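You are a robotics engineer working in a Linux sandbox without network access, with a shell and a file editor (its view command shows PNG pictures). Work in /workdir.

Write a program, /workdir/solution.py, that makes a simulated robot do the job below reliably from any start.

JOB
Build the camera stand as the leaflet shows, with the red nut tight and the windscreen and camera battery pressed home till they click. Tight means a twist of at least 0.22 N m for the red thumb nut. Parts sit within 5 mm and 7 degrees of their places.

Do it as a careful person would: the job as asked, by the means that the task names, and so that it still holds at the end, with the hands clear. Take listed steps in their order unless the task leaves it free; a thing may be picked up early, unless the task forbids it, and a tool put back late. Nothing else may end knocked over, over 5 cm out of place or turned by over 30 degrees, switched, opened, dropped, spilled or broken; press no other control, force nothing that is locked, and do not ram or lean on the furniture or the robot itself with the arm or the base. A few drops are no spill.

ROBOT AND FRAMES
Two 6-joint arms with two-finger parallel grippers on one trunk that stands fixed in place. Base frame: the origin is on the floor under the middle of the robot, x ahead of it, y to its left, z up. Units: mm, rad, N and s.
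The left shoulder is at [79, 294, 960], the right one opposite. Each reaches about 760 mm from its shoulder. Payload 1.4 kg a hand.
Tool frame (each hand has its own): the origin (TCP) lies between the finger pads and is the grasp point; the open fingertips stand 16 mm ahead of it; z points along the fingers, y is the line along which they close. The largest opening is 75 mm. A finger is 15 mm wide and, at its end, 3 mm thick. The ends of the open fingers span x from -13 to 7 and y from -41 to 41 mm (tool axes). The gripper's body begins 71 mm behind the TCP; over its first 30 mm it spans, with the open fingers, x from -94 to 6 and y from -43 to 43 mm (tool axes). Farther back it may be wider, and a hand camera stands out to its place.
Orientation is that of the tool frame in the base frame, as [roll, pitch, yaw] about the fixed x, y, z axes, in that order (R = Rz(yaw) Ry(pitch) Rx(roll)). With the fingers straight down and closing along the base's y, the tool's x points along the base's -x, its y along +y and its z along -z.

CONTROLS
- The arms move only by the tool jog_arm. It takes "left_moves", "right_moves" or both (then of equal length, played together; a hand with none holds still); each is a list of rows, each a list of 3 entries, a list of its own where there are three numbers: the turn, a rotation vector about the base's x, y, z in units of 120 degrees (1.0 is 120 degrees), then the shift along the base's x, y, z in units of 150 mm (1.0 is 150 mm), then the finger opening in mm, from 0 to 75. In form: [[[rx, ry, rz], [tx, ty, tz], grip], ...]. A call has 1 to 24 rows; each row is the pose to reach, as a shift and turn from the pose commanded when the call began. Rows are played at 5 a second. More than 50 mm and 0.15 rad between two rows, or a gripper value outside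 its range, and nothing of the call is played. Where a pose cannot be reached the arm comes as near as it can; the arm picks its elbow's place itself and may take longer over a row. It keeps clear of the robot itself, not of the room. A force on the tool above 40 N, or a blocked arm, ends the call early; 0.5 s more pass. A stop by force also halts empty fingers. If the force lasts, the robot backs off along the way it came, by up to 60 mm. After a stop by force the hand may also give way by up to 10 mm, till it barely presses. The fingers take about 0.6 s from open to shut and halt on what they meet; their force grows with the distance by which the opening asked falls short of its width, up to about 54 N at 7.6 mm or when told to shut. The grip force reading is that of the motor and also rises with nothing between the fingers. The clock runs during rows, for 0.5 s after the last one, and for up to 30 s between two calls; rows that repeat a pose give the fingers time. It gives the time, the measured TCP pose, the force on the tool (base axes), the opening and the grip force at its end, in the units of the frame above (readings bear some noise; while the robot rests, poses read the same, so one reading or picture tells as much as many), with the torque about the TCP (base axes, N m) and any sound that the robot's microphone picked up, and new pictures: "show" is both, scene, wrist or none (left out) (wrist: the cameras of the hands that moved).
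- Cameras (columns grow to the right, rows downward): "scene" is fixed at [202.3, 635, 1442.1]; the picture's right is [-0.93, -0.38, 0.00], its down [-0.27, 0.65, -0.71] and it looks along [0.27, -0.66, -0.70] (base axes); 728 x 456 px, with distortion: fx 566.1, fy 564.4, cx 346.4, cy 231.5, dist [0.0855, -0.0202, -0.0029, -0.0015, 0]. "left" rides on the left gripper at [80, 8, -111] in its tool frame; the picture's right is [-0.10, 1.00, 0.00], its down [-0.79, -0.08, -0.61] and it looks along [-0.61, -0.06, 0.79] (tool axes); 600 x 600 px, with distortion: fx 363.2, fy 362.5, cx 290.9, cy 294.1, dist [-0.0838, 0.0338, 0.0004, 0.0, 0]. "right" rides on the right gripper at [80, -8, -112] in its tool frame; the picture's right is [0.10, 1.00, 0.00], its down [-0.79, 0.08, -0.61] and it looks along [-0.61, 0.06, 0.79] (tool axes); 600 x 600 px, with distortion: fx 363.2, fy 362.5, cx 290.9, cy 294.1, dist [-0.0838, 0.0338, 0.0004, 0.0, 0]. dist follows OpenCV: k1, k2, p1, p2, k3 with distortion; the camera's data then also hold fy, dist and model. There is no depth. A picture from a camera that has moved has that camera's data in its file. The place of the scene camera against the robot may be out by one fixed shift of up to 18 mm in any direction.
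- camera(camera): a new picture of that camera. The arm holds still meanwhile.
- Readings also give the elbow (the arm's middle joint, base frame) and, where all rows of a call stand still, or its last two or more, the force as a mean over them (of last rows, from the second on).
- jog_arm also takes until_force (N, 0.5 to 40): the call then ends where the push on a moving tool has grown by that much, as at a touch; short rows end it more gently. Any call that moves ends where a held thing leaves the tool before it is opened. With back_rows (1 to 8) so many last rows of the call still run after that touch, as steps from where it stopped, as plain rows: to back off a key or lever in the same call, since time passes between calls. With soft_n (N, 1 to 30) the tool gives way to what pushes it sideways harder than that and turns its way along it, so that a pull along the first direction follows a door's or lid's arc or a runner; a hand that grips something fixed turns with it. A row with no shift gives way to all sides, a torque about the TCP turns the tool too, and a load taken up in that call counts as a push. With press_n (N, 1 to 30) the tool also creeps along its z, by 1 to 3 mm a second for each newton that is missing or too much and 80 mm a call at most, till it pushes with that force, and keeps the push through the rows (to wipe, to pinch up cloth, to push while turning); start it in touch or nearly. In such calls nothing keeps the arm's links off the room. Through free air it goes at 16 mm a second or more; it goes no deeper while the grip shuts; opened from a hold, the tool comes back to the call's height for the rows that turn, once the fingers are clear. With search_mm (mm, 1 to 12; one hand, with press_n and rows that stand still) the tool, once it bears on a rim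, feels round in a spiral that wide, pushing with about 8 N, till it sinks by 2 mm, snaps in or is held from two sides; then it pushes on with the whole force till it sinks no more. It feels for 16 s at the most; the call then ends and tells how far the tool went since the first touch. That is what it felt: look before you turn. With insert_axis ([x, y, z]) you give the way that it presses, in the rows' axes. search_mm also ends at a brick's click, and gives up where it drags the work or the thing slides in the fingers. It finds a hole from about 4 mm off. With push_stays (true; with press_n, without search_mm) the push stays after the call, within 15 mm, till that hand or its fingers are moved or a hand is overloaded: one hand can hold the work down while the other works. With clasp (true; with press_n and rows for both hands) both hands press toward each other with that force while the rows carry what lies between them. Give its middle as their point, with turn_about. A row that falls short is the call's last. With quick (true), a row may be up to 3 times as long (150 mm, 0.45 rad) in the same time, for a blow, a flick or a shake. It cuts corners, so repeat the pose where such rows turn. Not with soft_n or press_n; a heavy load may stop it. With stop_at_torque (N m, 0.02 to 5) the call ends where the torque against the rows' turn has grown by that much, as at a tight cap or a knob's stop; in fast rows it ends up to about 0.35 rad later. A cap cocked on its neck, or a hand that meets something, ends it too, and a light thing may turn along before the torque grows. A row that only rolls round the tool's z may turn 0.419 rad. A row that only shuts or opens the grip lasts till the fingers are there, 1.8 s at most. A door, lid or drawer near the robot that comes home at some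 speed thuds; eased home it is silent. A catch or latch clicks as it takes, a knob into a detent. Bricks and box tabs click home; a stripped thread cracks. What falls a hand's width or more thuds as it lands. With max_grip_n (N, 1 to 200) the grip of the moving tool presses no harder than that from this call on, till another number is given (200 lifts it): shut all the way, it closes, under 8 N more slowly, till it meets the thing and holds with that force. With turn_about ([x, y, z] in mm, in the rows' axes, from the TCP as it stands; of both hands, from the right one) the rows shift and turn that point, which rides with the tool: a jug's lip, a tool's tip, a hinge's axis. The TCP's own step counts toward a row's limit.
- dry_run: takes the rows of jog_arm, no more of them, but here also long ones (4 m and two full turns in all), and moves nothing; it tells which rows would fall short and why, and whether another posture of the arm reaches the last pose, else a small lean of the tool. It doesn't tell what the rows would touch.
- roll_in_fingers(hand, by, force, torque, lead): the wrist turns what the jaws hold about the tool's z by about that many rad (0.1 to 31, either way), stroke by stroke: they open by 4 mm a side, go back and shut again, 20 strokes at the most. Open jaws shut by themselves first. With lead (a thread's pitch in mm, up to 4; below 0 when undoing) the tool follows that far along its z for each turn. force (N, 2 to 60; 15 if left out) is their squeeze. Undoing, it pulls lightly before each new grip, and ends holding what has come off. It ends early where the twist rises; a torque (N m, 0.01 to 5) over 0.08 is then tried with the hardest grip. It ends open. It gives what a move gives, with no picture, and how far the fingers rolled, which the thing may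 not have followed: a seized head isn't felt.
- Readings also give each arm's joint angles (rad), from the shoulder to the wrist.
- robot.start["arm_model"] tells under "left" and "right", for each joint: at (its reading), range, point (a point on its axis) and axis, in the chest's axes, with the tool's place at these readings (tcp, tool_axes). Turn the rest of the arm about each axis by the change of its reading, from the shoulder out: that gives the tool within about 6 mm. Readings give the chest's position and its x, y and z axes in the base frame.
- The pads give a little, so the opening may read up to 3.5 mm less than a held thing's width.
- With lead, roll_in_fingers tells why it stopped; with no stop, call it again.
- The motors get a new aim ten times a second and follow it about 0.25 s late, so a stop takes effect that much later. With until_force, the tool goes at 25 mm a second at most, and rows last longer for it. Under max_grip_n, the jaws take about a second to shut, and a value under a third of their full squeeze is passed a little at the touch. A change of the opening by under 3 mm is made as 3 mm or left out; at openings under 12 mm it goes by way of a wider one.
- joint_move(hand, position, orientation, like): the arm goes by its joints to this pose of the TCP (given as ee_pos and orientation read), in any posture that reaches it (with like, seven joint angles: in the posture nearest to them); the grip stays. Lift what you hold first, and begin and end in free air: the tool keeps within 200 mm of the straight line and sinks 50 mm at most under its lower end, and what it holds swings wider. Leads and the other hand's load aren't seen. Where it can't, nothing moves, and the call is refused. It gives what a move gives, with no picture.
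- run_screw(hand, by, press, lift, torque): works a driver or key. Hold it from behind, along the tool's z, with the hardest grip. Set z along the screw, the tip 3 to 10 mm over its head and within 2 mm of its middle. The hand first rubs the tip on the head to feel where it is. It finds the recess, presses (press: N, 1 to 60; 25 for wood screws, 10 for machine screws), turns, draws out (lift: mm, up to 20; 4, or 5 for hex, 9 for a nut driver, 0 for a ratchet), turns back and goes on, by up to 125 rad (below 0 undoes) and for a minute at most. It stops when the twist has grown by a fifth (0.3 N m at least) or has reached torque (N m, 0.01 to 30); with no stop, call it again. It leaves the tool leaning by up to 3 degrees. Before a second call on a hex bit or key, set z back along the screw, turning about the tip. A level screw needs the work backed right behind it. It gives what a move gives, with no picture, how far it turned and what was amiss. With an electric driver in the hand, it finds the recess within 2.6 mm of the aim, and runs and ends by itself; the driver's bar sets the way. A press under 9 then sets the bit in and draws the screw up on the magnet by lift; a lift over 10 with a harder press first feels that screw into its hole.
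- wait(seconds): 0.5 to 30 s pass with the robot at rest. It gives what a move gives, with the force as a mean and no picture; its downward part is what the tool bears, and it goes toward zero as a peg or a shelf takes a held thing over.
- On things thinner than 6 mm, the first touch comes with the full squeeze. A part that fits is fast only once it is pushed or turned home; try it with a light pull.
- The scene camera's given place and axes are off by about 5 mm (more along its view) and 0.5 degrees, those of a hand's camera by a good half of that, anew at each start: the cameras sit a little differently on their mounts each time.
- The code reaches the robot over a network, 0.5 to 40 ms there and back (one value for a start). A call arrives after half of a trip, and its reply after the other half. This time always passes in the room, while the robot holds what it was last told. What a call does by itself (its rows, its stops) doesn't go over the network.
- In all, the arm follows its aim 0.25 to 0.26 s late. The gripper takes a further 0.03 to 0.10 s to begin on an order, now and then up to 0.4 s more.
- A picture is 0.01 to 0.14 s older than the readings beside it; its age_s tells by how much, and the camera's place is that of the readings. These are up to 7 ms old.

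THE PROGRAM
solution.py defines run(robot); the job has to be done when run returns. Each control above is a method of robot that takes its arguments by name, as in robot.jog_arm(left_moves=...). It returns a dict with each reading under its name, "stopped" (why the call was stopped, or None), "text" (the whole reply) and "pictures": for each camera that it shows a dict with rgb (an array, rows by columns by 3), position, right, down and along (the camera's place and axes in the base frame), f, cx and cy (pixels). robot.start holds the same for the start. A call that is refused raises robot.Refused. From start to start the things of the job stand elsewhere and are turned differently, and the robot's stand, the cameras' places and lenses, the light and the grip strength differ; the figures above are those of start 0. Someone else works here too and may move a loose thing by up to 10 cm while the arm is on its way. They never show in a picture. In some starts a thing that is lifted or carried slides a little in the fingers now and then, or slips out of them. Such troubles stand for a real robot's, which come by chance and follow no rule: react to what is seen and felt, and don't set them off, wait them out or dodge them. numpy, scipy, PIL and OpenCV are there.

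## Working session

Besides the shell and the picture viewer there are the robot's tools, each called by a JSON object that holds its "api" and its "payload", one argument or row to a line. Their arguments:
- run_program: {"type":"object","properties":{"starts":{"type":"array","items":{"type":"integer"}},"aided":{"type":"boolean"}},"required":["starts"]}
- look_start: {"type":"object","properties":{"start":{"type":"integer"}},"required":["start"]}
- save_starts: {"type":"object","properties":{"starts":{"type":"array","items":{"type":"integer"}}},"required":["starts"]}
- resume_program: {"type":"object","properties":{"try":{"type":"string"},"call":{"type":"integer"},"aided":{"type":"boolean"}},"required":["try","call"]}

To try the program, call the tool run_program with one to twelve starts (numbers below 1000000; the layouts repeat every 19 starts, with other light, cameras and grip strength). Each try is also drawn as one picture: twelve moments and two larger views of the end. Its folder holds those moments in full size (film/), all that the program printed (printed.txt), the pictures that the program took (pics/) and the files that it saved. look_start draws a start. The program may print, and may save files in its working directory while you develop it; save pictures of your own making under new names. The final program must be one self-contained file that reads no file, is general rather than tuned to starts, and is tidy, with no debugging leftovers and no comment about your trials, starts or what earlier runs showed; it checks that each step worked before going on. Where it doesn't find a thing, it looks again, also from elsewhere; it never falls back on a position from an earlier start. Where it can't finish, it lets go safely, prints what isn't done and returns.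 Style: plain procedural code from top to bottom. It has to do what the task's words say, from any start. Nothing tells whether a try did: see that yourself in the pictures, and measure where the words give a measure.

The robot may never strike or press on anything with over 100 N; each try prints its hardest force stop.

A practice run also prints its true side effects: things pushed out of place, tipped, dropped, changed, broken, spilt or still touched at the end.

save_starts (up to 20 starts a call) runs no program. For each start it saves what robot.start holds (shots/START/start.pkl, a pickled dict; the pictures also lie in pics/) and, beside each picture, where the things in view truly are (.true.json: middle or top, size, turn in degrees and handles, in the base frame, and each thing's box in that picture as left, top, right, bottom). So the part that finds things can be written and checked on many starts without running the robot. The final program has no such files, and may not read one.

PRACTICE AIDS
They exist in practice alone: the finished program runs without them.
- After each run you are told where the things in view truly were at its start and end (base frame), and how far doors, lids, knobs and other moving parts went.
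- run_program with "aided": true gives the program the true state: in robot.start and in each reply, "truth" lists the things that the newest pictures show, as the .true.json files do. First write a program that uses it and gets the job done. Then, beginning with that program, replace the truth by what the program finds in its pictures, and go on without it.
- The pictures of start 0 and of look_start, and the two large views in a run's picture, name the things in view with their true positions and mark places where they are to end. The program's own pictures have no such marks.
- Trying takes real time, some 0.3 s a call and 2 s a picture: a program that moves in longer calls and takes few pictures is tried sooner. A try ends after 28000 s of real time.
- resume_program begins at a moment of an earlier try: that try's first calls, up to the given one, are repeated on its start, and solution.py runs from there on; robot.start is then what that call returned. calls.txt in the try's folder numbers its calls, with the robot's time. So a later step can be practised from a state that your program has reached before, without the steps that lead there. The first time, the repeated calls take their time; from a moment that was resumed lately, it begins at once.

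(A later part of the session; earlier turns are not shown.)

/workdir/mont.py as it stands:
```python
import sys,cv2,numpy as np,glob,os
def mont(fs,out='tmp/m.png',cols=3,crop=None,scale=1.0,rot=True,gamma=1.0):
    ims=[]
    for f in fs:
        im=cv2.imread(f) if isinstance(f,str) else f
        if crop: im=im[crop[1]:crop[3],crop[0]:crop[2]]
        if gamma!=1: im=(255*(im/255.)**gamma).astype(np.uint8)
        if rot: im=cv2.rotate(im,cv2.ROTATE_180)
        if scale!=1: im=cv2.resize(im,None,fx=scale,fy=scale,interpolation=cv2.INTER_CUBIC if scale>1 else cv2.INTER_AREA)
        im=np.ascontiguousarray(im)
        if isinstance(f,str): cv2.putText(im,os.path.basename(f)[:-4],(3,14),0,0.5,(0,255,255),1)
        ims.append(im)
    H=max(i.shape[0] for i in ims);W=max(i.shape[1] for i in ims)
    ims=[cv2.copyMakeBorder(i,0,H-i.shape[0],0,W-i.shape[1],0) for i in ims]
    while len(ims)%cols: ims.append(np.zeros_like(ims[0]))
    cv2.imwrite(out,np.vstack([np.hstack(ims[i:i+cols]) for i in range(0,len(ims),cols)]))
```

```bash
cd /workdir; ls -la . src tmp runs | head -120
```

```text
.:
total 124
drwxr-xr-x  8 agent agent 4096 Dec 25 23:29 .
drwxr-xr-x 22 root  root  4096 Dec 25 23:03 ..
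-rw-r--r--  1 agent agent 3316 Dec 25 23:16 ba.py
-rw-r--r--  1 agent agent  646 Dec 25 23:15 data.py
-rw-r--r--  1 agent agent 1895 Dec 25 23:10 e1.py
-rw-r--r--  1 agent agent 1401 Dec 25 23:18 e2.py
-rw-r--r--  1 agent agent 2381 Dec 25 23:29 e3.py
-rw-r--r--  1 agent agent 2733 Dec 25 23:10 explib.py
-rw-r--r--  1 agent agent 1813 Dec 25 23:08 kin.py
-rw-r--r--  1 agent agent  695 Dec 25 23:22 models0.py
-rw-r--r--  1 agent agent  934 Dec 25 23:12 mont.py
drwxr-xr-x  2 agent agent 4096 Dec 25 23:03 pics
drwxr-xr-x  7 agent agent 4096 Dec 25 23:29 runs
drwxr-xr-x 21 agent agent 4096 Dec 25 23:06 shots
-rw-r--r--  1 agent agent 6927 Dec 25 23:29 solution.py
drwxr-xr-x  2 agent agent 4096 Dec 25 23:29 src
drwxr-xr-x  3 agent agent 4096 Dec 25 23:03 start0
-rw-r--r--  1 agent agent  573 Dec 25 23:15 t1.py
-rw-r--r--  1 agent agent 1505 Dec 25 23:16 t2.py
-rw-r--r--  1 agent agent 2303 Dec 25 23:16 t3.py
-rw-r--r--  1 agent agent 3040 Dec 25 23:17 t4.py
-rw-r--r--  1 agent agent 1262 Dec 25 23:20 t5.py
-rw-r--r--  1 agent agent 3302 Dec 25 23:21 t6.py
-rw-r--r--  1 agent agent 4147 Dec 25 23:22 t7.py
drwxr-xr-x  2 agent agent 4096 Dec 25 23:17 tmp
-rw-r--r--  1 agent agent 8440 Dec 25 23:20 vis.py

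runs:
total 28
drwxr-xr-x 7 agent agent 4096 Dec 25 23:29 .
drwxr-xr-x 8 agent agent 4096 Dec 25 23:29 ..
drwxr-xr-x 4 agent agent 4096 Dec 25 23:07 002_start12
drwxr-xr-x 3 agent agent 4096 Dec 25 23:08 003_start11
drwxr-xr-x 4 agent agent 4096 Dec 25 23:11 004_start12
drwxr-xr-x 4 agent agent 4096 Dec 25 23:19 005_start5
drwxr-xr-x 4 agent agent 4096 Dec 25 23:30 006_start1

src:
total 20
drwxr-xr-x 2 agent agent 4096 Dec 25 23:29 .
drwxr-xr-x 8 agent agent 4096 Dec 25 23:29 ..
-rw-r--r-- 1 agent agent 7764 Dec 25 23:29 a_geometry.py
-rw-r--r-- 1 agent agent 2870 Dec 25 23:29 c_arm.py

tmp:
total 8732
drwxr-xr-x 2 agent agent    4096 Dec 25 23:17 .
drwxr-xr-x 8 agent agent    4096 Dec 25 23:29 ..
-rw-r--r-- 1 agent agent 1227286 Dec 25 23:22 m.png
-rw-r--r-- 1 agent agent  841745 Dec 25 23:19 m0.png
-rw-r--r-- 1 agent agent 1358179 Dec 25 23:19 m1.png
-rw-r--r-- 1 agent agent  781904 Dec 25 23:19 m2.png
-rw-r--r-- 1 agent agent 4694829 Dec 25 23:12 m3.png
-rw-r--r-- 1 agent agent    2876 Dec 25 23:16 p004.pkl
-rw-r--r-- 1 agent agent    7214 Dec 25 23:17 p004b.pkl
-rw-r--r-- 1 agent agent    7296 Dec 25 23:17 p004c.pkl
```

```bash
cd /workdir; cat src/a_geometry.py src/c_arm.py
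```

```text
"""Builds the camera stand of the leaflet with two arms and their hand cameras.

All planning is done in the kit frame: its origin lies on the kit board under the middle of the
stand plate, x points to the sockets and z up. Poses are 4 x 4 matrices, lengths are in mm.
"""
from types import SimpleNamespace

import cv2
import numpy as np
from scipy.spatial.transform import Rotation

HANDS = ("left", "right")
OTHER = {"left": "right", "right": "left"}
SIDE = {"left": 1, "right": -1}
X, Y, Z = np.eye(3)


class Trouble(Exception):
    """A step did not go as it should."""


# ---------------------------------------------------------------- poses

def frame(p=(0, 0, 0), R=None):
    T = np.eye(4)
    T[:3, 3] = p
    if R is not None:
        T[:3, :3] = R
    return T


def inv(T):
    return np.linalg.inv(T)


def carry(T, points):
    return np.asarray(points, float) @ T[:3, :3].T + T[:3, 3]


def turn(rotvec):
    return cv2.Rodrigues(np.asarray(rotvec, float))[0]


def rotvec(T):
    return Rotation.from_matrix(T[:3, :3]).as_rotvec()


def spin(axis, degrees):
    return frame(R=turn(np.radians(degrees) * np.asarray(axis, float)))


def unit(v):
    return v / np.maximum(np.linalg.norm(v, axis=-1, keepdims=True), 1e-12)


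def nudge(T, step):
    """T after a shift and a turn along its own axes."""
    return T @ frame(step[:3], turn(step[3:6]))


def gap(A, B):
    """The step that nudges A to B."""
    D = inv(A) @ B
    return np.r_[D[:3, 3], rotvec(D)]


def shove(T, step):
    """T after a shift and a turn about its origin along the outer axes."""
    return frame(T[:3, 3] + step[:3], turn(step[3:6]) @ T[:3, :3])


def apart(A, B):
    """The step that shoves A to B."""
    return np.r_[B[:3, 3] - A[:3, 3], rotvec(B[:3, :3] @ A[:3, :3].T)]


def raised(T, height):
    return frame(height * Z) @ T


def size(step):
    """Length in mm and angle in degrees of a step."""
    return np.linalg.norm(step[:3]), np.degrees(np.linalg.norm(step[3:6]))


# ---------------------------------------------------------------- shapes made of convex pieces

def ring(radius, sides, z, at=(0, 0)):
    a = (np.arange(sides) + 0.5) * 2 * np.pi / sides
    return np.c_[at[0] + radius * np.cos(a), at[1] + radius * np.sin(a), np.full(sides, z)]


def rect(x0, x1, y0, y1, z):
    return np.array([[x0, y0, z], [x1, y0, z], [x1, y1, z], [x0, y1, z]], float)


def square(hx, hy, z, at=(0, 0)):
    return rect(at[0] - hx, at[0] + hx, at[1] - hy, at[1] + hy, z)


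def upright(x, hy, z0, z1):
    return np.array([[x, -hy, z0], [x, hy, z0], [x, hy, z1], [x, -hy, z1]], float)


def prism(low, high):
    """A convex solid between two outlines. An edge is its two ends and its two faces' normals."""
    low2, high2, n = np.roll(low, -1, 0), np.roll(high, -1, 0), len(low)
    caps = [np.cross(o[1] - o[0], o[2] - o[0]) for o in (low, high)]
    normals = unit(np.vstack([np.cross(high2 - low, high - low2)] + caps))
    on = np.vstack([(low + low2 + high + high2) / 4, low[0], high[0]])
    normals *= np.sign(((on - (low.mean(0) + high.mean(0)) / 2) * normals).sum(1))[:, None]
    walls = normals[:-2]
    edges = np.concatenate([np.stack([low, low2, walls, np.tile(normals[-2], (n, 1))], 1),
                            np.stack([high, high2, walls, np.tile(normals[-1], (n, 1))], 1),
                            np.stack([low, high, walls, np.roll(walls, 1, 0)], 1)])
    return dict(edges=edges, planes=np.c_[normals, (on * normals).sum(1)], low=low, high=high)


def box(x0, x1, y0, y1, z0, z1):
    return prism(rect(x0, x1, y0, y1, z0), rect(x0, x1, y0, y1, z1))


def block(hx, hy, z0, z1, at=(0, 0)):
    return prism(square(hx, hy, z0, at), square(hx, hy, z1, at))


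def drum(radius, z0, z1, at=(0, 0), sides=20):
    return prism(ring(radius, sides, z0, at), ring(radius, sides, z1, at))


def mark(outline, normal):
    """An outline drawn on a face."""
    normals = np.tile(np.asarray(normal, float), (len(outline), 1))
    return dict(edges=np.stack([outline, np.roll(outline, -1, 0), normals, normals], 1))


def mouth(rim, throat):
    """The two outlines of a chamfered hole."""
    slope = -prism(throat, rim)["planes"][:-2, :3]
    out = np.tile(unit(rim.mean(0) - throat.mean(0)), (len(rim), 1))
    return dict(edges=np.concatenate([np.stack([rim, np.roll(rim, -1, 0), out, slope], 1),
                                      np.stack([throat, np.roll(throat, -1, 0), slope, slope], 1)]))


def solid(pieces):
    """The pieces' bounding planes, for tests of distance and sight."""
    pieces = [p for p in pieces if "planes" in p]
    corners = np.vstack([np.vstack([p["low"], p["high"]]) for p in pieces])
    middle = (corners.min(0) + corners.max(0)) / 2
    return SimpleNamespace(planes=np.vstack([p["planes"] for p in pieces]), corners=corners, middle=middle,
                           first=np.cumsum([0] + [len(p["planes"]) for p in pieces[:-1]]),
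                           radius=np.linalg.norm(corners - middle, axis=1).max())


def distance(S, points):
    """How far the points lie outside a solid (below 0 inside; a little short near corners)."""
    return np.maximum.reduceat(S.planes[:, :3] @ points.T - S.planes[:, 3:], S.first).min(0)


def skin(pieces, step):
    """Points spread over the pieces' surfaces."""
    points = []
    for p in (p for p in pieces if "planes" in p):
        low, high = p["low"], p["high"]
        count = np.ceil(np.linalg.norm(np.roll(low, -1, 0) - low, axis=1) / step).astype(int)
        loops = [np.vstack([np.linspace(a, b, k, endpoint=False) for a, b, k in zip(o, np.roll(o, -1, 0), count)])
                 for o in (low, high)]
        points += list(np.linspace(*loops, int(np.linalg.norm(high[0] - low[0]) / step) + 2))
        for loop in loops:
            points += list(np.linspace(loop.mean(0), loop, int(np.linalg.norm(loop[0] - loop.mean(0)) / step) + 1,
                                       endpoint=False))
    points = np.vstack(points)
    return points[np.unique(np.round(points / (0.6 * step)), axis=0, return_index=True)[1]]


def shape(pieces, step=1.5):
    """A solid with points along the edges that a camera can see."""
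    S = solid(pieces)
    edges = np.concatenate([p["edges"] for p in pieces])
    piece = np.concatenate([np.full(len(p["edges"]), i) for i, p in enumerate(pieces)])
    drawn = np.array(["planes" not in p for p in pieces])[piece]
    steps = np.array([p.get("step", step) for p in pieces])[piece]
    count = np.maximum(1, np.round(np.linalg.norm(edges[:, 1] - edges[:, 0], axis=1) / steps)).astype(int)
    i = np.repeat(np.arange(len(edges)), count)
    along = edges[i, 1] - edges[i, 0]
    P = edges[i, 0] + np.concatenate([(np.arange(c) + 0.5) / c for c in count])[:, None] * along
    across = np.cross(unit(along), edges[i, 2])
    filled = sum((distance(S, P + 0.2 * (np.cos(a) * edges[i, 2] + np.sin(a) * across)) < 0).astype(int)
                 for a in (np.arange(16) + 0.5) * np.pi / 8)
    keep = drawn[i] | ((filled != 8) & (filled < 16))
    i = i[keep]
    S.P, S.tangent, S.N1, S.N2 = P[keep], unit(along[keep]), edges[i, 2], edges[i, 3]
    S.drawn, S.piece, S.inner = drawn[i], piece[i], drawn[i] | (filled[keep] > 8)
    S.sharp = S.drawn | ((S.N1 * S.N2).sum(1) < 0.75)
    S.pieces = pieces
    return S


def hidden(S, points, eye, grow):
    """Which points the solid, grown by so much, hides from the eye."""
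    normals, offsets = S.planes[:, :3], S.planes[:, 3:] + grow
    a = normals @ points.T - offsets
    b = normals @ eye[:, None] - offsets - a
    t = -a / np.where(np.abs(b) < 1e-9, 1e-9, b)
    enter = np.maximum.reduceat(np.where(b < 0, t, 0), S.first)
    leave = np.minimum.reduceat(np.where(b >= 0, t, 1), S.first)
    return (np.maximum(enter, 0) < np.minimum(leave, 1)).any(0)


# ---------------------------------------------------------------- the arms' kinematics

LOWEST = np.array([-2.583, -1.535, 0.035, -1.535, 0.035, -2.059])
HIGHEST = np.array([3.019, 2.059, 3.054, 1.535, 3.106, 2.059])
UPPER_ARM, FOREARM, FOREARM_BEND, WRIST_LINK = 264.0, 252.24, 0.24017, 73.9
WRIST_IN_TOOL = np.array([-44.0, 0, -166.35])


def forward(hand, q):
    """Tool poses in the base frame for rows of joint angles, and the places of the arm's joints."""
    q, side = np.atleast_2d(q), SIDE[hand]
    heading = -side * q[:, 0]
    out = np.c_[np.cos(heading), np.sin(heading), 0 * heading]
    left = np.cross(Z, out)
    pitch = np.cumsum(q[:, 1:4], 1) - [0, FOREARM_BEND, 0]
    links = np.sin(pitch).T[:, :, None] * out + np.cos(pitch).T[:, :, None] * Z
    shoulder = np.array([60, 300 * side, 960]) + 20 * out
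    elbow = shoulder + UPPER_ARM * links[0]
    bend = elbow + FOREARM * links[1]
    wrist = bend + WRIST_LINK * links[2]
    axis = np.cross(left, links[2])
    z = np.sin(q[:, 4:5]) * links[2] - side * np.cos(q[:, 4:5]) * left
    x = np.cos(q[:, 5:6]) * axis - side * np.sin(q[:, 5:6]) * np.cross(z, axis)
    T = np.tile(np.eye(4), (len(q), 1, 1))
    T[:, :3, :3] = np.stack([x, np.cross(z, x), z], 2)
    T[:, :3, 3] = wrist - T[:, :3, :3] @ WRIST_IN_TOOL
    return T, np.stack([shoulder, elbow, bend, wrist], 1)


def backward(hand, T):
    """Joint angles for a stack of tool poses in the base frame; out of reach, the elbow's is below 0."""
    T, side = np.reshape(T, (-1, 4, 4)), SIDE[hand]
    x, z = T[:, :3, 0], T[:, :3, 2]
    wrist = T[:, :3, 3] + T[:, :3, :3] @ WRIST_IN_TOOL - [60, 300 * side, 960]
    heading = np.arctan2(wrist[:, 1], wrist[:, 0])
    out = np.c_[np.cos(heading), np.sin(heading), 0 * heading]
    left = np.cross(Z, out)
    last = np.arctan2((z * out).sum(1), z[:, 2]) % (2 * np.pi)
    ahead = (wrist * out).sum(1) - 20 - WRIST_LINK * np.sin(last)
    above = wrist[:, 2] - WRIST_LINK * np.cos(last)
    cosine = (ahead ** 2 + above ** 2 - UPPER_ARM ** 2 - FOREARM ** 2) / (2 * UPPER_ARM * FOREARM)
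    knee = np.arccos(np.clip(cosine, -1, 1))
    lift = np.arctan2(ahead, above) - np.arctan2(FOREARM * np.sin(knee), UPPER_ARM + FOREARM * np.cos(knee))
    axis = np.cos(last)[:, None] * out - np.sin(last)[:, None] * Z
    return np.c_[-side * heading, lift, np.where(cosine < 1, knee + FOREARM_BEND, 1 - cosine),
                 last - lift - knee - FOREARM_BEND, np.arccos(np.clip(-side * (z * left).sum(1), -1, 1)),
                 np.arctan2(-side * (x * np.cross(z, axis)).sum(1), (x * axis).sum(1))]


def leeway(q):
    """How far (rad) each posture is from the ends of the joints' ranges and from a stretched elbow."""
    room = np.minimum(q - LOWEST, HIGHEST - q)
    room[:, 2] = np.minimum(room[:, 2], (q[:, 2] - FOREARM_BEND - 0.25) / 3)
    room[:, 4] -= 0.25
    return room.min(1)
```

```bash
cd /workdir; cat vis.py models0.py ba.py data.py
```

```text
import numpy as np, cv2
from scipy.spatial.transform import Rotation as Rot
from kin import *

def frame(p=(0,0,0), R=None):
    T=np.eye(4);T[:3,3]=p
    if R is not None: T[:3,:3]=R
    return T
def inv(T): return frame(-T[:3,:3].T@T[:3,3],T[:3,:3].T)
def carry(T,P): return np.asarray(P,float)@T[:3,:3].T+T[:3,3]
def turn(w): return cv2.Rodrigues(np.asarray(w,float))[0]
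def rotvec(R): return Rot.from_matrix(R[:3,:3]).as_rotvec()
def unit(v): return v/np.maximum(np.linalg.norm(v,axis=-1,keepdims=True),1e-12)
def nudge(T,d): return T@frame(d[:3],turn(d[3:]))

def ring(r,n,z,c=(0,0),phase=0.5):
    a=(np.arange(n)+phase)*2*np.pi/n
    return np.c_[c[0]+r*np.cos(a),c[1]+r*np.sin(a),np.full(n,z)]
def rect(x0,x1,y0,y1,z): return np.array([[x0,y0,z],[x1,y0,z],[x1,y1,z],[x0,y1,z]],float)
def square(hx,hy,z,c=(0,0)): return rect(c[0]-hx,c[0]+hx,c[1]-hy,c[1]+hy,z)
def prism(lo,hi):
    lo2,hi2=np.roll(lo,-1,0),np.roll(hi,-1,0)
    mid=(lo.mean(0)+hi.mean(0))/2
    N=unit(np.vstack([np.cross(hi2-lo,hi-lo2),np.cross(lo[1]-lo[0],lo[2]-lo[0]),np.cross(hi[1]-hi[0],hi[2]-hi[0])]))
    on=np.vstack([lo,lo[0],hi[0]])
    N*=np.sign(((on-mid)*N).sum(1))[:,None]
    side=N[:-2];n=len(lo)
    edges=np.concatenate([np.stack([lo,lo2,side,np.tile(N[-2],(n,1))],1),np.stack([hi,hi2,side,np.tile(N[-1],(n,1))],1),np.stack([lo,hi,side,np.roll(side,1,0)],1)])
    return dict(edges=edges,planes=np.c_[N,(on*N).sum(1)],corners=np.vstack([lo,hi]))
def box(x0,x1,y0,y1,z0,z1): return prism(rect(x0,x1,y0,y1,z0),rect(x0,x1,y0,y1,z1))
def block(hx,hy,z0,z1,c=(0,0)): return prism(square(hx,hy,z0,c),square(hx,hy,z1,c))
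def drum(r,z0,z1,c=(0,0),n=20): return prism(ring(r,n,z0,c),ring(r,n,z1,c))
def mark(poly,normal):
    N=np.tile(np.array(normal,float),(len(poly),1))
    return dict(edges=np.stack([poly,np.roll(poly,-1,0),N,N],1))
def mouth(rim,throat):
    face=-prism(throat,rim)['planes'][:-2,:3]
    up=np.tile(unit(rim.mean(0)-throat.mean(0)),(len(rim),1))
    return dict(edges=np.concatenate([np.stack([rim,np.roll(rim,-1,0),up,face],1),np.stack([throat,np.roll(throat,-1,0),face,face],1)]),sunk=True)
def shape(pieces,step=2.5,like=None):
    E=np.concatenate([p['edges'] for p in pieces])
    solids=[p['planes'] for p in pieces if 'planes' in p]
    S=dict(planes=np.vstack(solids),first=np.cumsum([0]+[len(s) for s in solids[:-1]]),pieces=pieces)
    if like is None:
        drawn=np.concatenate([np.full(len(p['edges']),'planes' not in p) for p in pieces])
        piece=np.concatenate([np.full(len(p['edges']),i) for i,p in enumerate(pieces)])
        cnt=np.maximum(1,np.round(np.linalg.norm(E[:,1]-E[:,0],axis=1)/step)).astype(int)
        idx=np.repeat(np.arange(len(E)),cnt);fr=np.concatenate([(np.arange(c)+.5)/c for c in cnt])
        P=E[idx,0]+fr[:,None]*(E[idx,1]-E[idx,0]);T=unit(E[idx,1]-E[idx,0])
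        a=E[idx,2];b=np.cross(T,a)
        ang=np.arange(16)*np.pi/8+np.pi/16
        fill=sum(inside(S,P+0.2*(np.cos(t)*a+np.sin(t)*b)).astype(int) for t in ang)
        keep=drawn[idx]|((fill!=8)&(fill<16))
        S.update(idx=idx[keep],fr=fr[keep],drawn=drawn[idx][keep],piece=piece[idx][keep],concave=fill[keep]>8)
    else: S.update({k:like[k] for k in('idx','fr','drawn','piece','concave')})
    e=E[S['idx']]
    S.update(P=e[:,0]+S['fr'][:,None]*(e[:,1]-e[:,0]),T=unit(e[:,1]-e[:,0]),N1=e[:,2],N2=e[:,3])
    S['sharp']=S['drawn']|((S['N1']*S['N2']).sum(1)<0.75)
    return S
def depth(S,P):
    return np.maximum.reduceat(P@S['planes'][:,:3].T-S['planes'][:,3],S['first'],axis=1).min(1)
def inside(S,P): return depth(S,P)<0
def hidden(S,P,eye,grow=-0.25):
    N=S['planes'][:,:3];d=S['planes'][:,3]+grow
    a=P@N.T-d;b=(eye@N.T-d)-a
    t=-a/np.where(np.abs(b)<1e-9,1e-9,b)
    t0=np.maximum.reduceat(np.where(b<0,t,0),S['first'],axis=1)
    t1=np.minimum.reduceat(np.where(b>=0,t,1),S['first'],axis=1)
    return (np.maximum(t0,0)<np.minimum(t1,1)).any(1)
def facing(S,eye):
    v=unit(eye-S['P']);c1=(v*S['N1']).sum(1);c2=(v*S['N2']).sum(1)
    return ((c1>0)!=(c2>0))|(S['sharp']&(c1>0.05)&(c2>0.05))
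def project(V,Pc):
    z=np.maximum(Pc[...,2],1.);x=Pc[...,0]/z;y=Pc[...,1]/z
    r2=np.minimum(x*x+y*y,2.5);k1,k2,p1,p2=V['dist'][:4];s=1+k1*r2+k2*r2*r2
    return np.stack([V['f']*(x*s+2*p1*x*y+p2*(r2+2*x*x))+V['cx'],V['fy']*(y*s+p1*(r2+2*y*y)+2*p2*x*y)+V['cy']],-1)
def rays(V,uv):
    K=np.array([[V['f'],0,V['cx']],[0,V['fy'],V['cy']],[0,0,1]])
    xy=cv2.undistortPoints(np.asarray(uv,float).reshape(-1,1,2),K,np.asarray(V['dist'],float)).reshape(-1,2)
    return unit(np.c_[xy,np.ones(len(xy))])
def sample(img,uv):
    sh=uv.shape[:-1];m=uv.reshape(-1,2).astype(np.float32);n=len(m)
    m=np.vstack([m,np.zeros((-n%1024,2),np.float32)]).reshape(-1,1024,2)
    o=cv2.remap(img,m,None,cv2.INTER_LINEAR,borderMode=cv2.BORDER_REPLICATE)
    return o.reshape((-1,)+img.shape[2:])[:n].reshape(sh+img.shape[2:])
def make_view(pic):
    V={k:pic[k] for k in('f','fy','cx','cy','dist','rgb')}
    R=np.c_[pic['right'],pic['down'],pic['along']];u,_,vt=np.linalg.svd(R)
    V['T']=frame(pic['position'],u@vt)
    rgb=pic['rgb'].astype(np.float32)
    V['img']=cv2.GaussianBlur(np.sqrt(rgb+8)*16,(0,0),0.6)
    s=cv2.GaussianBlur(rgb,(0,0),0.8)
    V['green']=(s[...,1]-np.maximum(s[...,0],s[...,2]))/(s[...,1]+15)
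    return V
def seen(V,S,M,others=()):
    """indices of samples of S visible; M: shape->camera; others: (shape, shape->camera)"""
    eye=inv(M)[:3,3];i=np.flatnonzero(facing(S,eye))
    Pc=carry(M,S['P'][i]);uv=project(V,Pc);H,W=V['rgb'].shape[:2]
    ok=(Pc[:,2]>25)&(uv[:,0]>3)&(uv[:,1]>3)&(uv[:,0]<W-4)&(uv[:,1]<H-4)
    if 'mask' in V: ok[ok]=V['mask'][uv[ok,1].astype(int),uv[ok,0].astype(int)]==0
    i=i[ok]
    if len(i): i=i[~hidden(S,S['P'][i]+np.where(S['drawn'][i,None],7,0)*unit(eye-S['P'][i]),eye)]
    for So,Mo in others:
        if len(i): i=i[~hidden(So,carry(inv(Mo)@M,S['P'][i]),inv(Mo)[:3,3],1.0)]
    return i
def probe(V,S,M,i,reach,img=None):
    Pc=carry(M,S['P'][i]);uv=project(V,Pc)
    t=unit(project(V,Pc+0.5*S['T'][i]@M[:3,:3].T)-uv);n=np.c_[-t[:,1],t[:,0]]
    s=np.arange(-reach-2,reach+2.1,1.0)
    pts=uv[:,None,None]+s[None,:,None,None]*n[:,None,None]+np.array([-1.5,0,1.5])[None,None,:,None]*t[:,None,None]
    prof=sample(V['img'] if img is None else img,pts).mean(2)
    if prof.ndim==2: prof=prof[...,None]
    g=np.sqrt(((prof[:,2:]-prof[:,:-2])**2).mean(-1))/2
    a,b,c=g[:,:-2],g[:,1:-1],g[:,2:]
    peak=np.where((b>a)&(b>=c),b,0)
    off=s[2:-2]+np.clip(0.5*(a-c)/np.minimum(a-2*b+c,-1e-6),-.5,.5)
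    k=np.argsort(-peak,1)[:,:4];r=np.arange(len(i))[:,None]
    return uv,n,off[r,k],peak[r,k]
def draw(V,items,scale=2,crop=None,gamma=0.7):
    im=(255*(V['rgb'][:,:,::-1]/255.)**gamma).astype(np.uint8)
    im=cv2.resize(im,None,fx=scale,fy=scale,interpolation=cv2.INTER_CUBIC)
    for S,M,col in items:
        i=seen(V,S,M);uv=(project(V,carry(M,S['P'][i]))+.5)*scale-.5
        for u in uv: cv2.circle(im,(int(u[0]*8),int(u[1]*8)),7,col,-1,cv2.LINE_AA,3)
    if crop is not None: im=im[max(0,int(crop[1]*scale)):int(crop[3]*scale),max(0,int(crop[0]*scale)):int(crop[2]*scale)]
    return im
def slopes(V,S,M,i,n):
    P=S['P'][i];Pc=carry(M,P);u0=project(V,Pc)
    g=np.stack([((project(V,Pc+0.01*M[:3,k])-u0)*n).sum(1)/0.01 for k in range(3)],1)
    return np.hstack([g,np.cross(P,g)])
def gap(A,B):
    D=inv(A)@B
    return np.r_[D[:3,3],rotvec(D)]
def settle(layout,spread,sigmas,x=None,channel='img',floor=1.5):
    """layout(x)->[(view,shape,M,blockers)]"""
    spread=np.array(spread,float);k=len(spread);x=np.zeros(k) if x is None else np.array(x,float)
    H=np.zeros((k,k));hits=count=0
    for sig in sigmas:
        items=layout(x);steps=[layout(x+1e-3*spread*e) for e in np.eye(k)]
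        H=np.zeros((k,k));g=np.zeros(k);hits=count=0
        for j,(V,S,M,blockers) in enumerate(items):
            i=seen(V,S,M,blockers)
            if len(i)<3: continue
            uv,n,off,pk=probe(V,S,M,i,int(2.5*sig)+1,V[channel])
            w=np.minimum(pk,12)*(pk>floor)*np.exp(-off**2/(2*sig**2))
            b=w.argmax(1);r=np.arange(len(b));e=off[r,b];w=w[r,b]/(w.sum(1)+1.5)
            J=slopes(V,S,M,i,n)@np.stack([gap(M,s[j][2]) for s in steps],1)*1e3
            hits+=((np.abs(e)<1.2)&(w>0.25)).sum();count+=len(i);w=w*0.2/sig**2
            H+=J.T@(w[:,None]*J);g+=J.T@(w*e)
        x=x+spread*np.linalg.solve(H+np.eye(k),g-x/spread)
    return dict(x=x,info=H/np.outer(spread,spread),hits=hits,count=count,share=hits/max(count,1))
from vis import *
UP=(0,0,1)
def sqmouth(hx,hy,z,c=(0,0),ch=2.1): return mouth(square(hx,hy,z,c),square(hx-ch,hy-ch,z-ch,c))
L_,P_,M_=(62.3,76.1),(62.3,0),(62.3,-76.2)
KITP=[block(85,105,0,7),mark(rect(-78.2,34.7,-92.4,92.4,7),UP),box(-160,180,-310,310,-5,0),
 block(8.8,8.8,7,33.3,L_),sqmouth(6.2,6.2,33.3,L_),block(16.8,16.8,7,43.3,P_),sqmouth(12.3,12.3,43.3,P_),
 drum(12.95,7,33.4,M_),mouth(ring(10.2,20,33.4,M_),ring(8.1,20,31.3,M_)),
 block(17.8,17.8,0,25.5,(105,175)),block(11.9,11.9,0,25.6,(105,-180)),drum(13.9,0,25,(120,-270)),block(7.9,31.9,0,15.8,(30,-255)),
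 block(19,19,0,22.6,(-90,-165)),mark(square(14,14,22.6,(-90,-165)),UP),block(9.5,16.5,0,10,(-90,-250))]
KIT=shape(KITP,2.5)
from data import *
from scipy.optimize import least_squares
from scipy.sparse import lil_matrix
from mont import mont
def finger_mask(V):
    m=np.zeros((600,600),np.uint8)
    if V['h']=='left':
        cv2.fillPoly(m,[np.int32([[185,250],[212,250],[215,470],[370,470],[372,236],[400,236],[500,330],[600,420],[600,600],[0,600],[25,430],[90,350]])],1)
    else:
        cv2.fillPoly(m,[np.int32([[190,228],[218,228],[200,400],[300,405],[310,455],[380,455],[378,243],[408,243],[480,320],[560,410],[600,600],[0,600],[15,410],[90,330]])],1)
    return m
def jac(V,S,M,i,n):
    P=S['P'][i];u0=project(V,carry(M,P))
    return np.stack([((project(V,carry(nudge(M,e),P))-u0)*n).sum(1)/np.abs(e).max() for e in np.diag([.01]*3+[1e-4]*3)],1)
def match(off,pk,sig,floor=1.5):
    w=np.minimum(pk,12)*(pk>floor)*np.exp(-off**2/(2*sig**2))
    k=w.argmax(1);r=np.arange(len(k))
    return off[r,k],w[r,k]/(w.sum(1)+1.5)
def refine(V,S,M,sigs,img=None,sel=None,prior=(20,0.1),others=()):
    M0=M;acc=np.zeros(6)
    for sig in sigs:
        i=seen(V,S,M,others)
        if sel is not None: i=i[sel[i]]
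        if len(i)<10: return M,0
        uv,n,off,pk=probe(V,S,M,i,int(2.5*sig)+1,img)
        e,w=match(off,pk,sig);J=jac(V,S,M,i,n);w=w/sig**2*0.2
        Pm=np.diag([1/prior[0]**2]*3+[1/prior[1]**2]*3)
        d=np.linalg.solve(J.T@(w[:,None]*J)+Pm,J.T@(w*e)-Pm@acc);acc+=d
        M=nudge(M,d)
    return M,((np.abs(e)<1)&(w>0.02)).mean()
def bundle(build,par,free,obs,sigs=(3,2,1.5,1,1),step=2.5,prior=(5,0.05)):
    """obs: list of [V,M(shape->cam),free_pose]"""
    for sig in sigs:
        S=shape(build(par),step);dS=[]
        for k in free:
            q=dict(par);q[k]+=0.01;dS.append(shape(build(q),like=S)['P'])
        nf=len(free);N=nf+6*len(obs);H=np.eye(N)*1e-9;g=np.zeros(N);tot=0;sq=0
        H[:nf,:nf]+=np.eye(nf)/3**2
        for j,o in enumerate(obs):
            V,M=o[:2];i=seen(V,S,M);s=slice(nf+6*j,nf+6*j+6)
            H[s,s]+=np.diag([1/prior[0]**2]*3+[1/prior[1]**2]*3)*(1 if o[2] else 1e8)
            if len(i)<5: continue
            uv,n,off,pk=probe(V,S,M,i,int(2.5*sig)+1);e,w=match(off,pk,sig)
            tot+=w.sum();sq+=(w*e*e).sum();w=w/sig**2
            J=np.hstack([np.stack([((project(V,carry(M,P[i]))-uv)*n).sum(1)/.01 for P in dS],1),jac(V,S,M,i,n)])
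            ix=np.r_[np.arange(nf),np.arange(s.start,s.stop)]
            H[np.ix_(ix,ix)]+=J.T@(w[:,None]*J);g[ix]+=J.T@(w*e)
        d=np.linalg.solve(H,g)
        for a,k in enumerate(free): par[k]+=d[a]
        for j,o in enumerate(obs): o[1]=nudge(o[1],d[nf+6*j:nf+6*j+6])
    print('rms',np.sqrt(sq/tot),tot,{k:round(float(par[k]),2) for k in free})
    return shape(build(par),step)
def overlay(V,S,M,size=300,pad=15,centre=None,half=None):
    i=seen(V,S,M);uv=project(V,carry(M,S['P'][i]))
    if centre is None: c=(uv.max(0)+uv.min(0))/2;hw=(uv.max(0)-uv.min(0)).max()/2+pad
    else: pc=carry(M,centre);c=project(V,pc);hw=half*363/pc[2]
    sc=size/(2*hw);A=np.array([[-sc,0,size/2+sc*c[0]],[0,-sc,size/2+sc*c[1]]])
    im=cv2.warpAffine((255*(V['rgb'][:,:,::-1]/255.)**0.6).astype(np.uint8),A,(size,size),flags=cv2.INTER_CUBIC)
    for u in uv@A[:,:2].T+A[:,2]: cv2.circle(im,(int(u[0]*8),int(u[1]*8)),6,(0,0,255),-1,cv2.LINE_AA,3)
    cv2.putText(im,str(V.get('n','')),(3,12),0,0.4,(0,255,255),1)
    return im
import pickle,glob
from vis import *
def load(d):
    out={}
    for e in pickle.load(open(d+'/log.pkl','rb')):
        if e['what']!='cam': continue
        h=e['h'];pic=dict(e['pic']);pic['rgb']=cv2.imread(d+'/my_%03d_%s.png'%(e['n'],h))[:,:,::-1].copy()
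        V=make_view(pic);V['h']=h;r=e['reading'];V['n']=e['n'];V['reading']=r;V['truth']=e['r'].get('truth');V['tag']=e['tag'];V['cmd']=e['cmd']
        if h!='scene':
            V['tool']=frame(r[h+'_ee_pos'],Rot.from_euler('xyz',r[h+'_orientation']).as_matrix());V['q']=np.array(r[h+'_joint angles'])[[0,1,3,4,5,6]]
            V['w']=r[h+'_width']
        out[e['n']]=V
    return out
```

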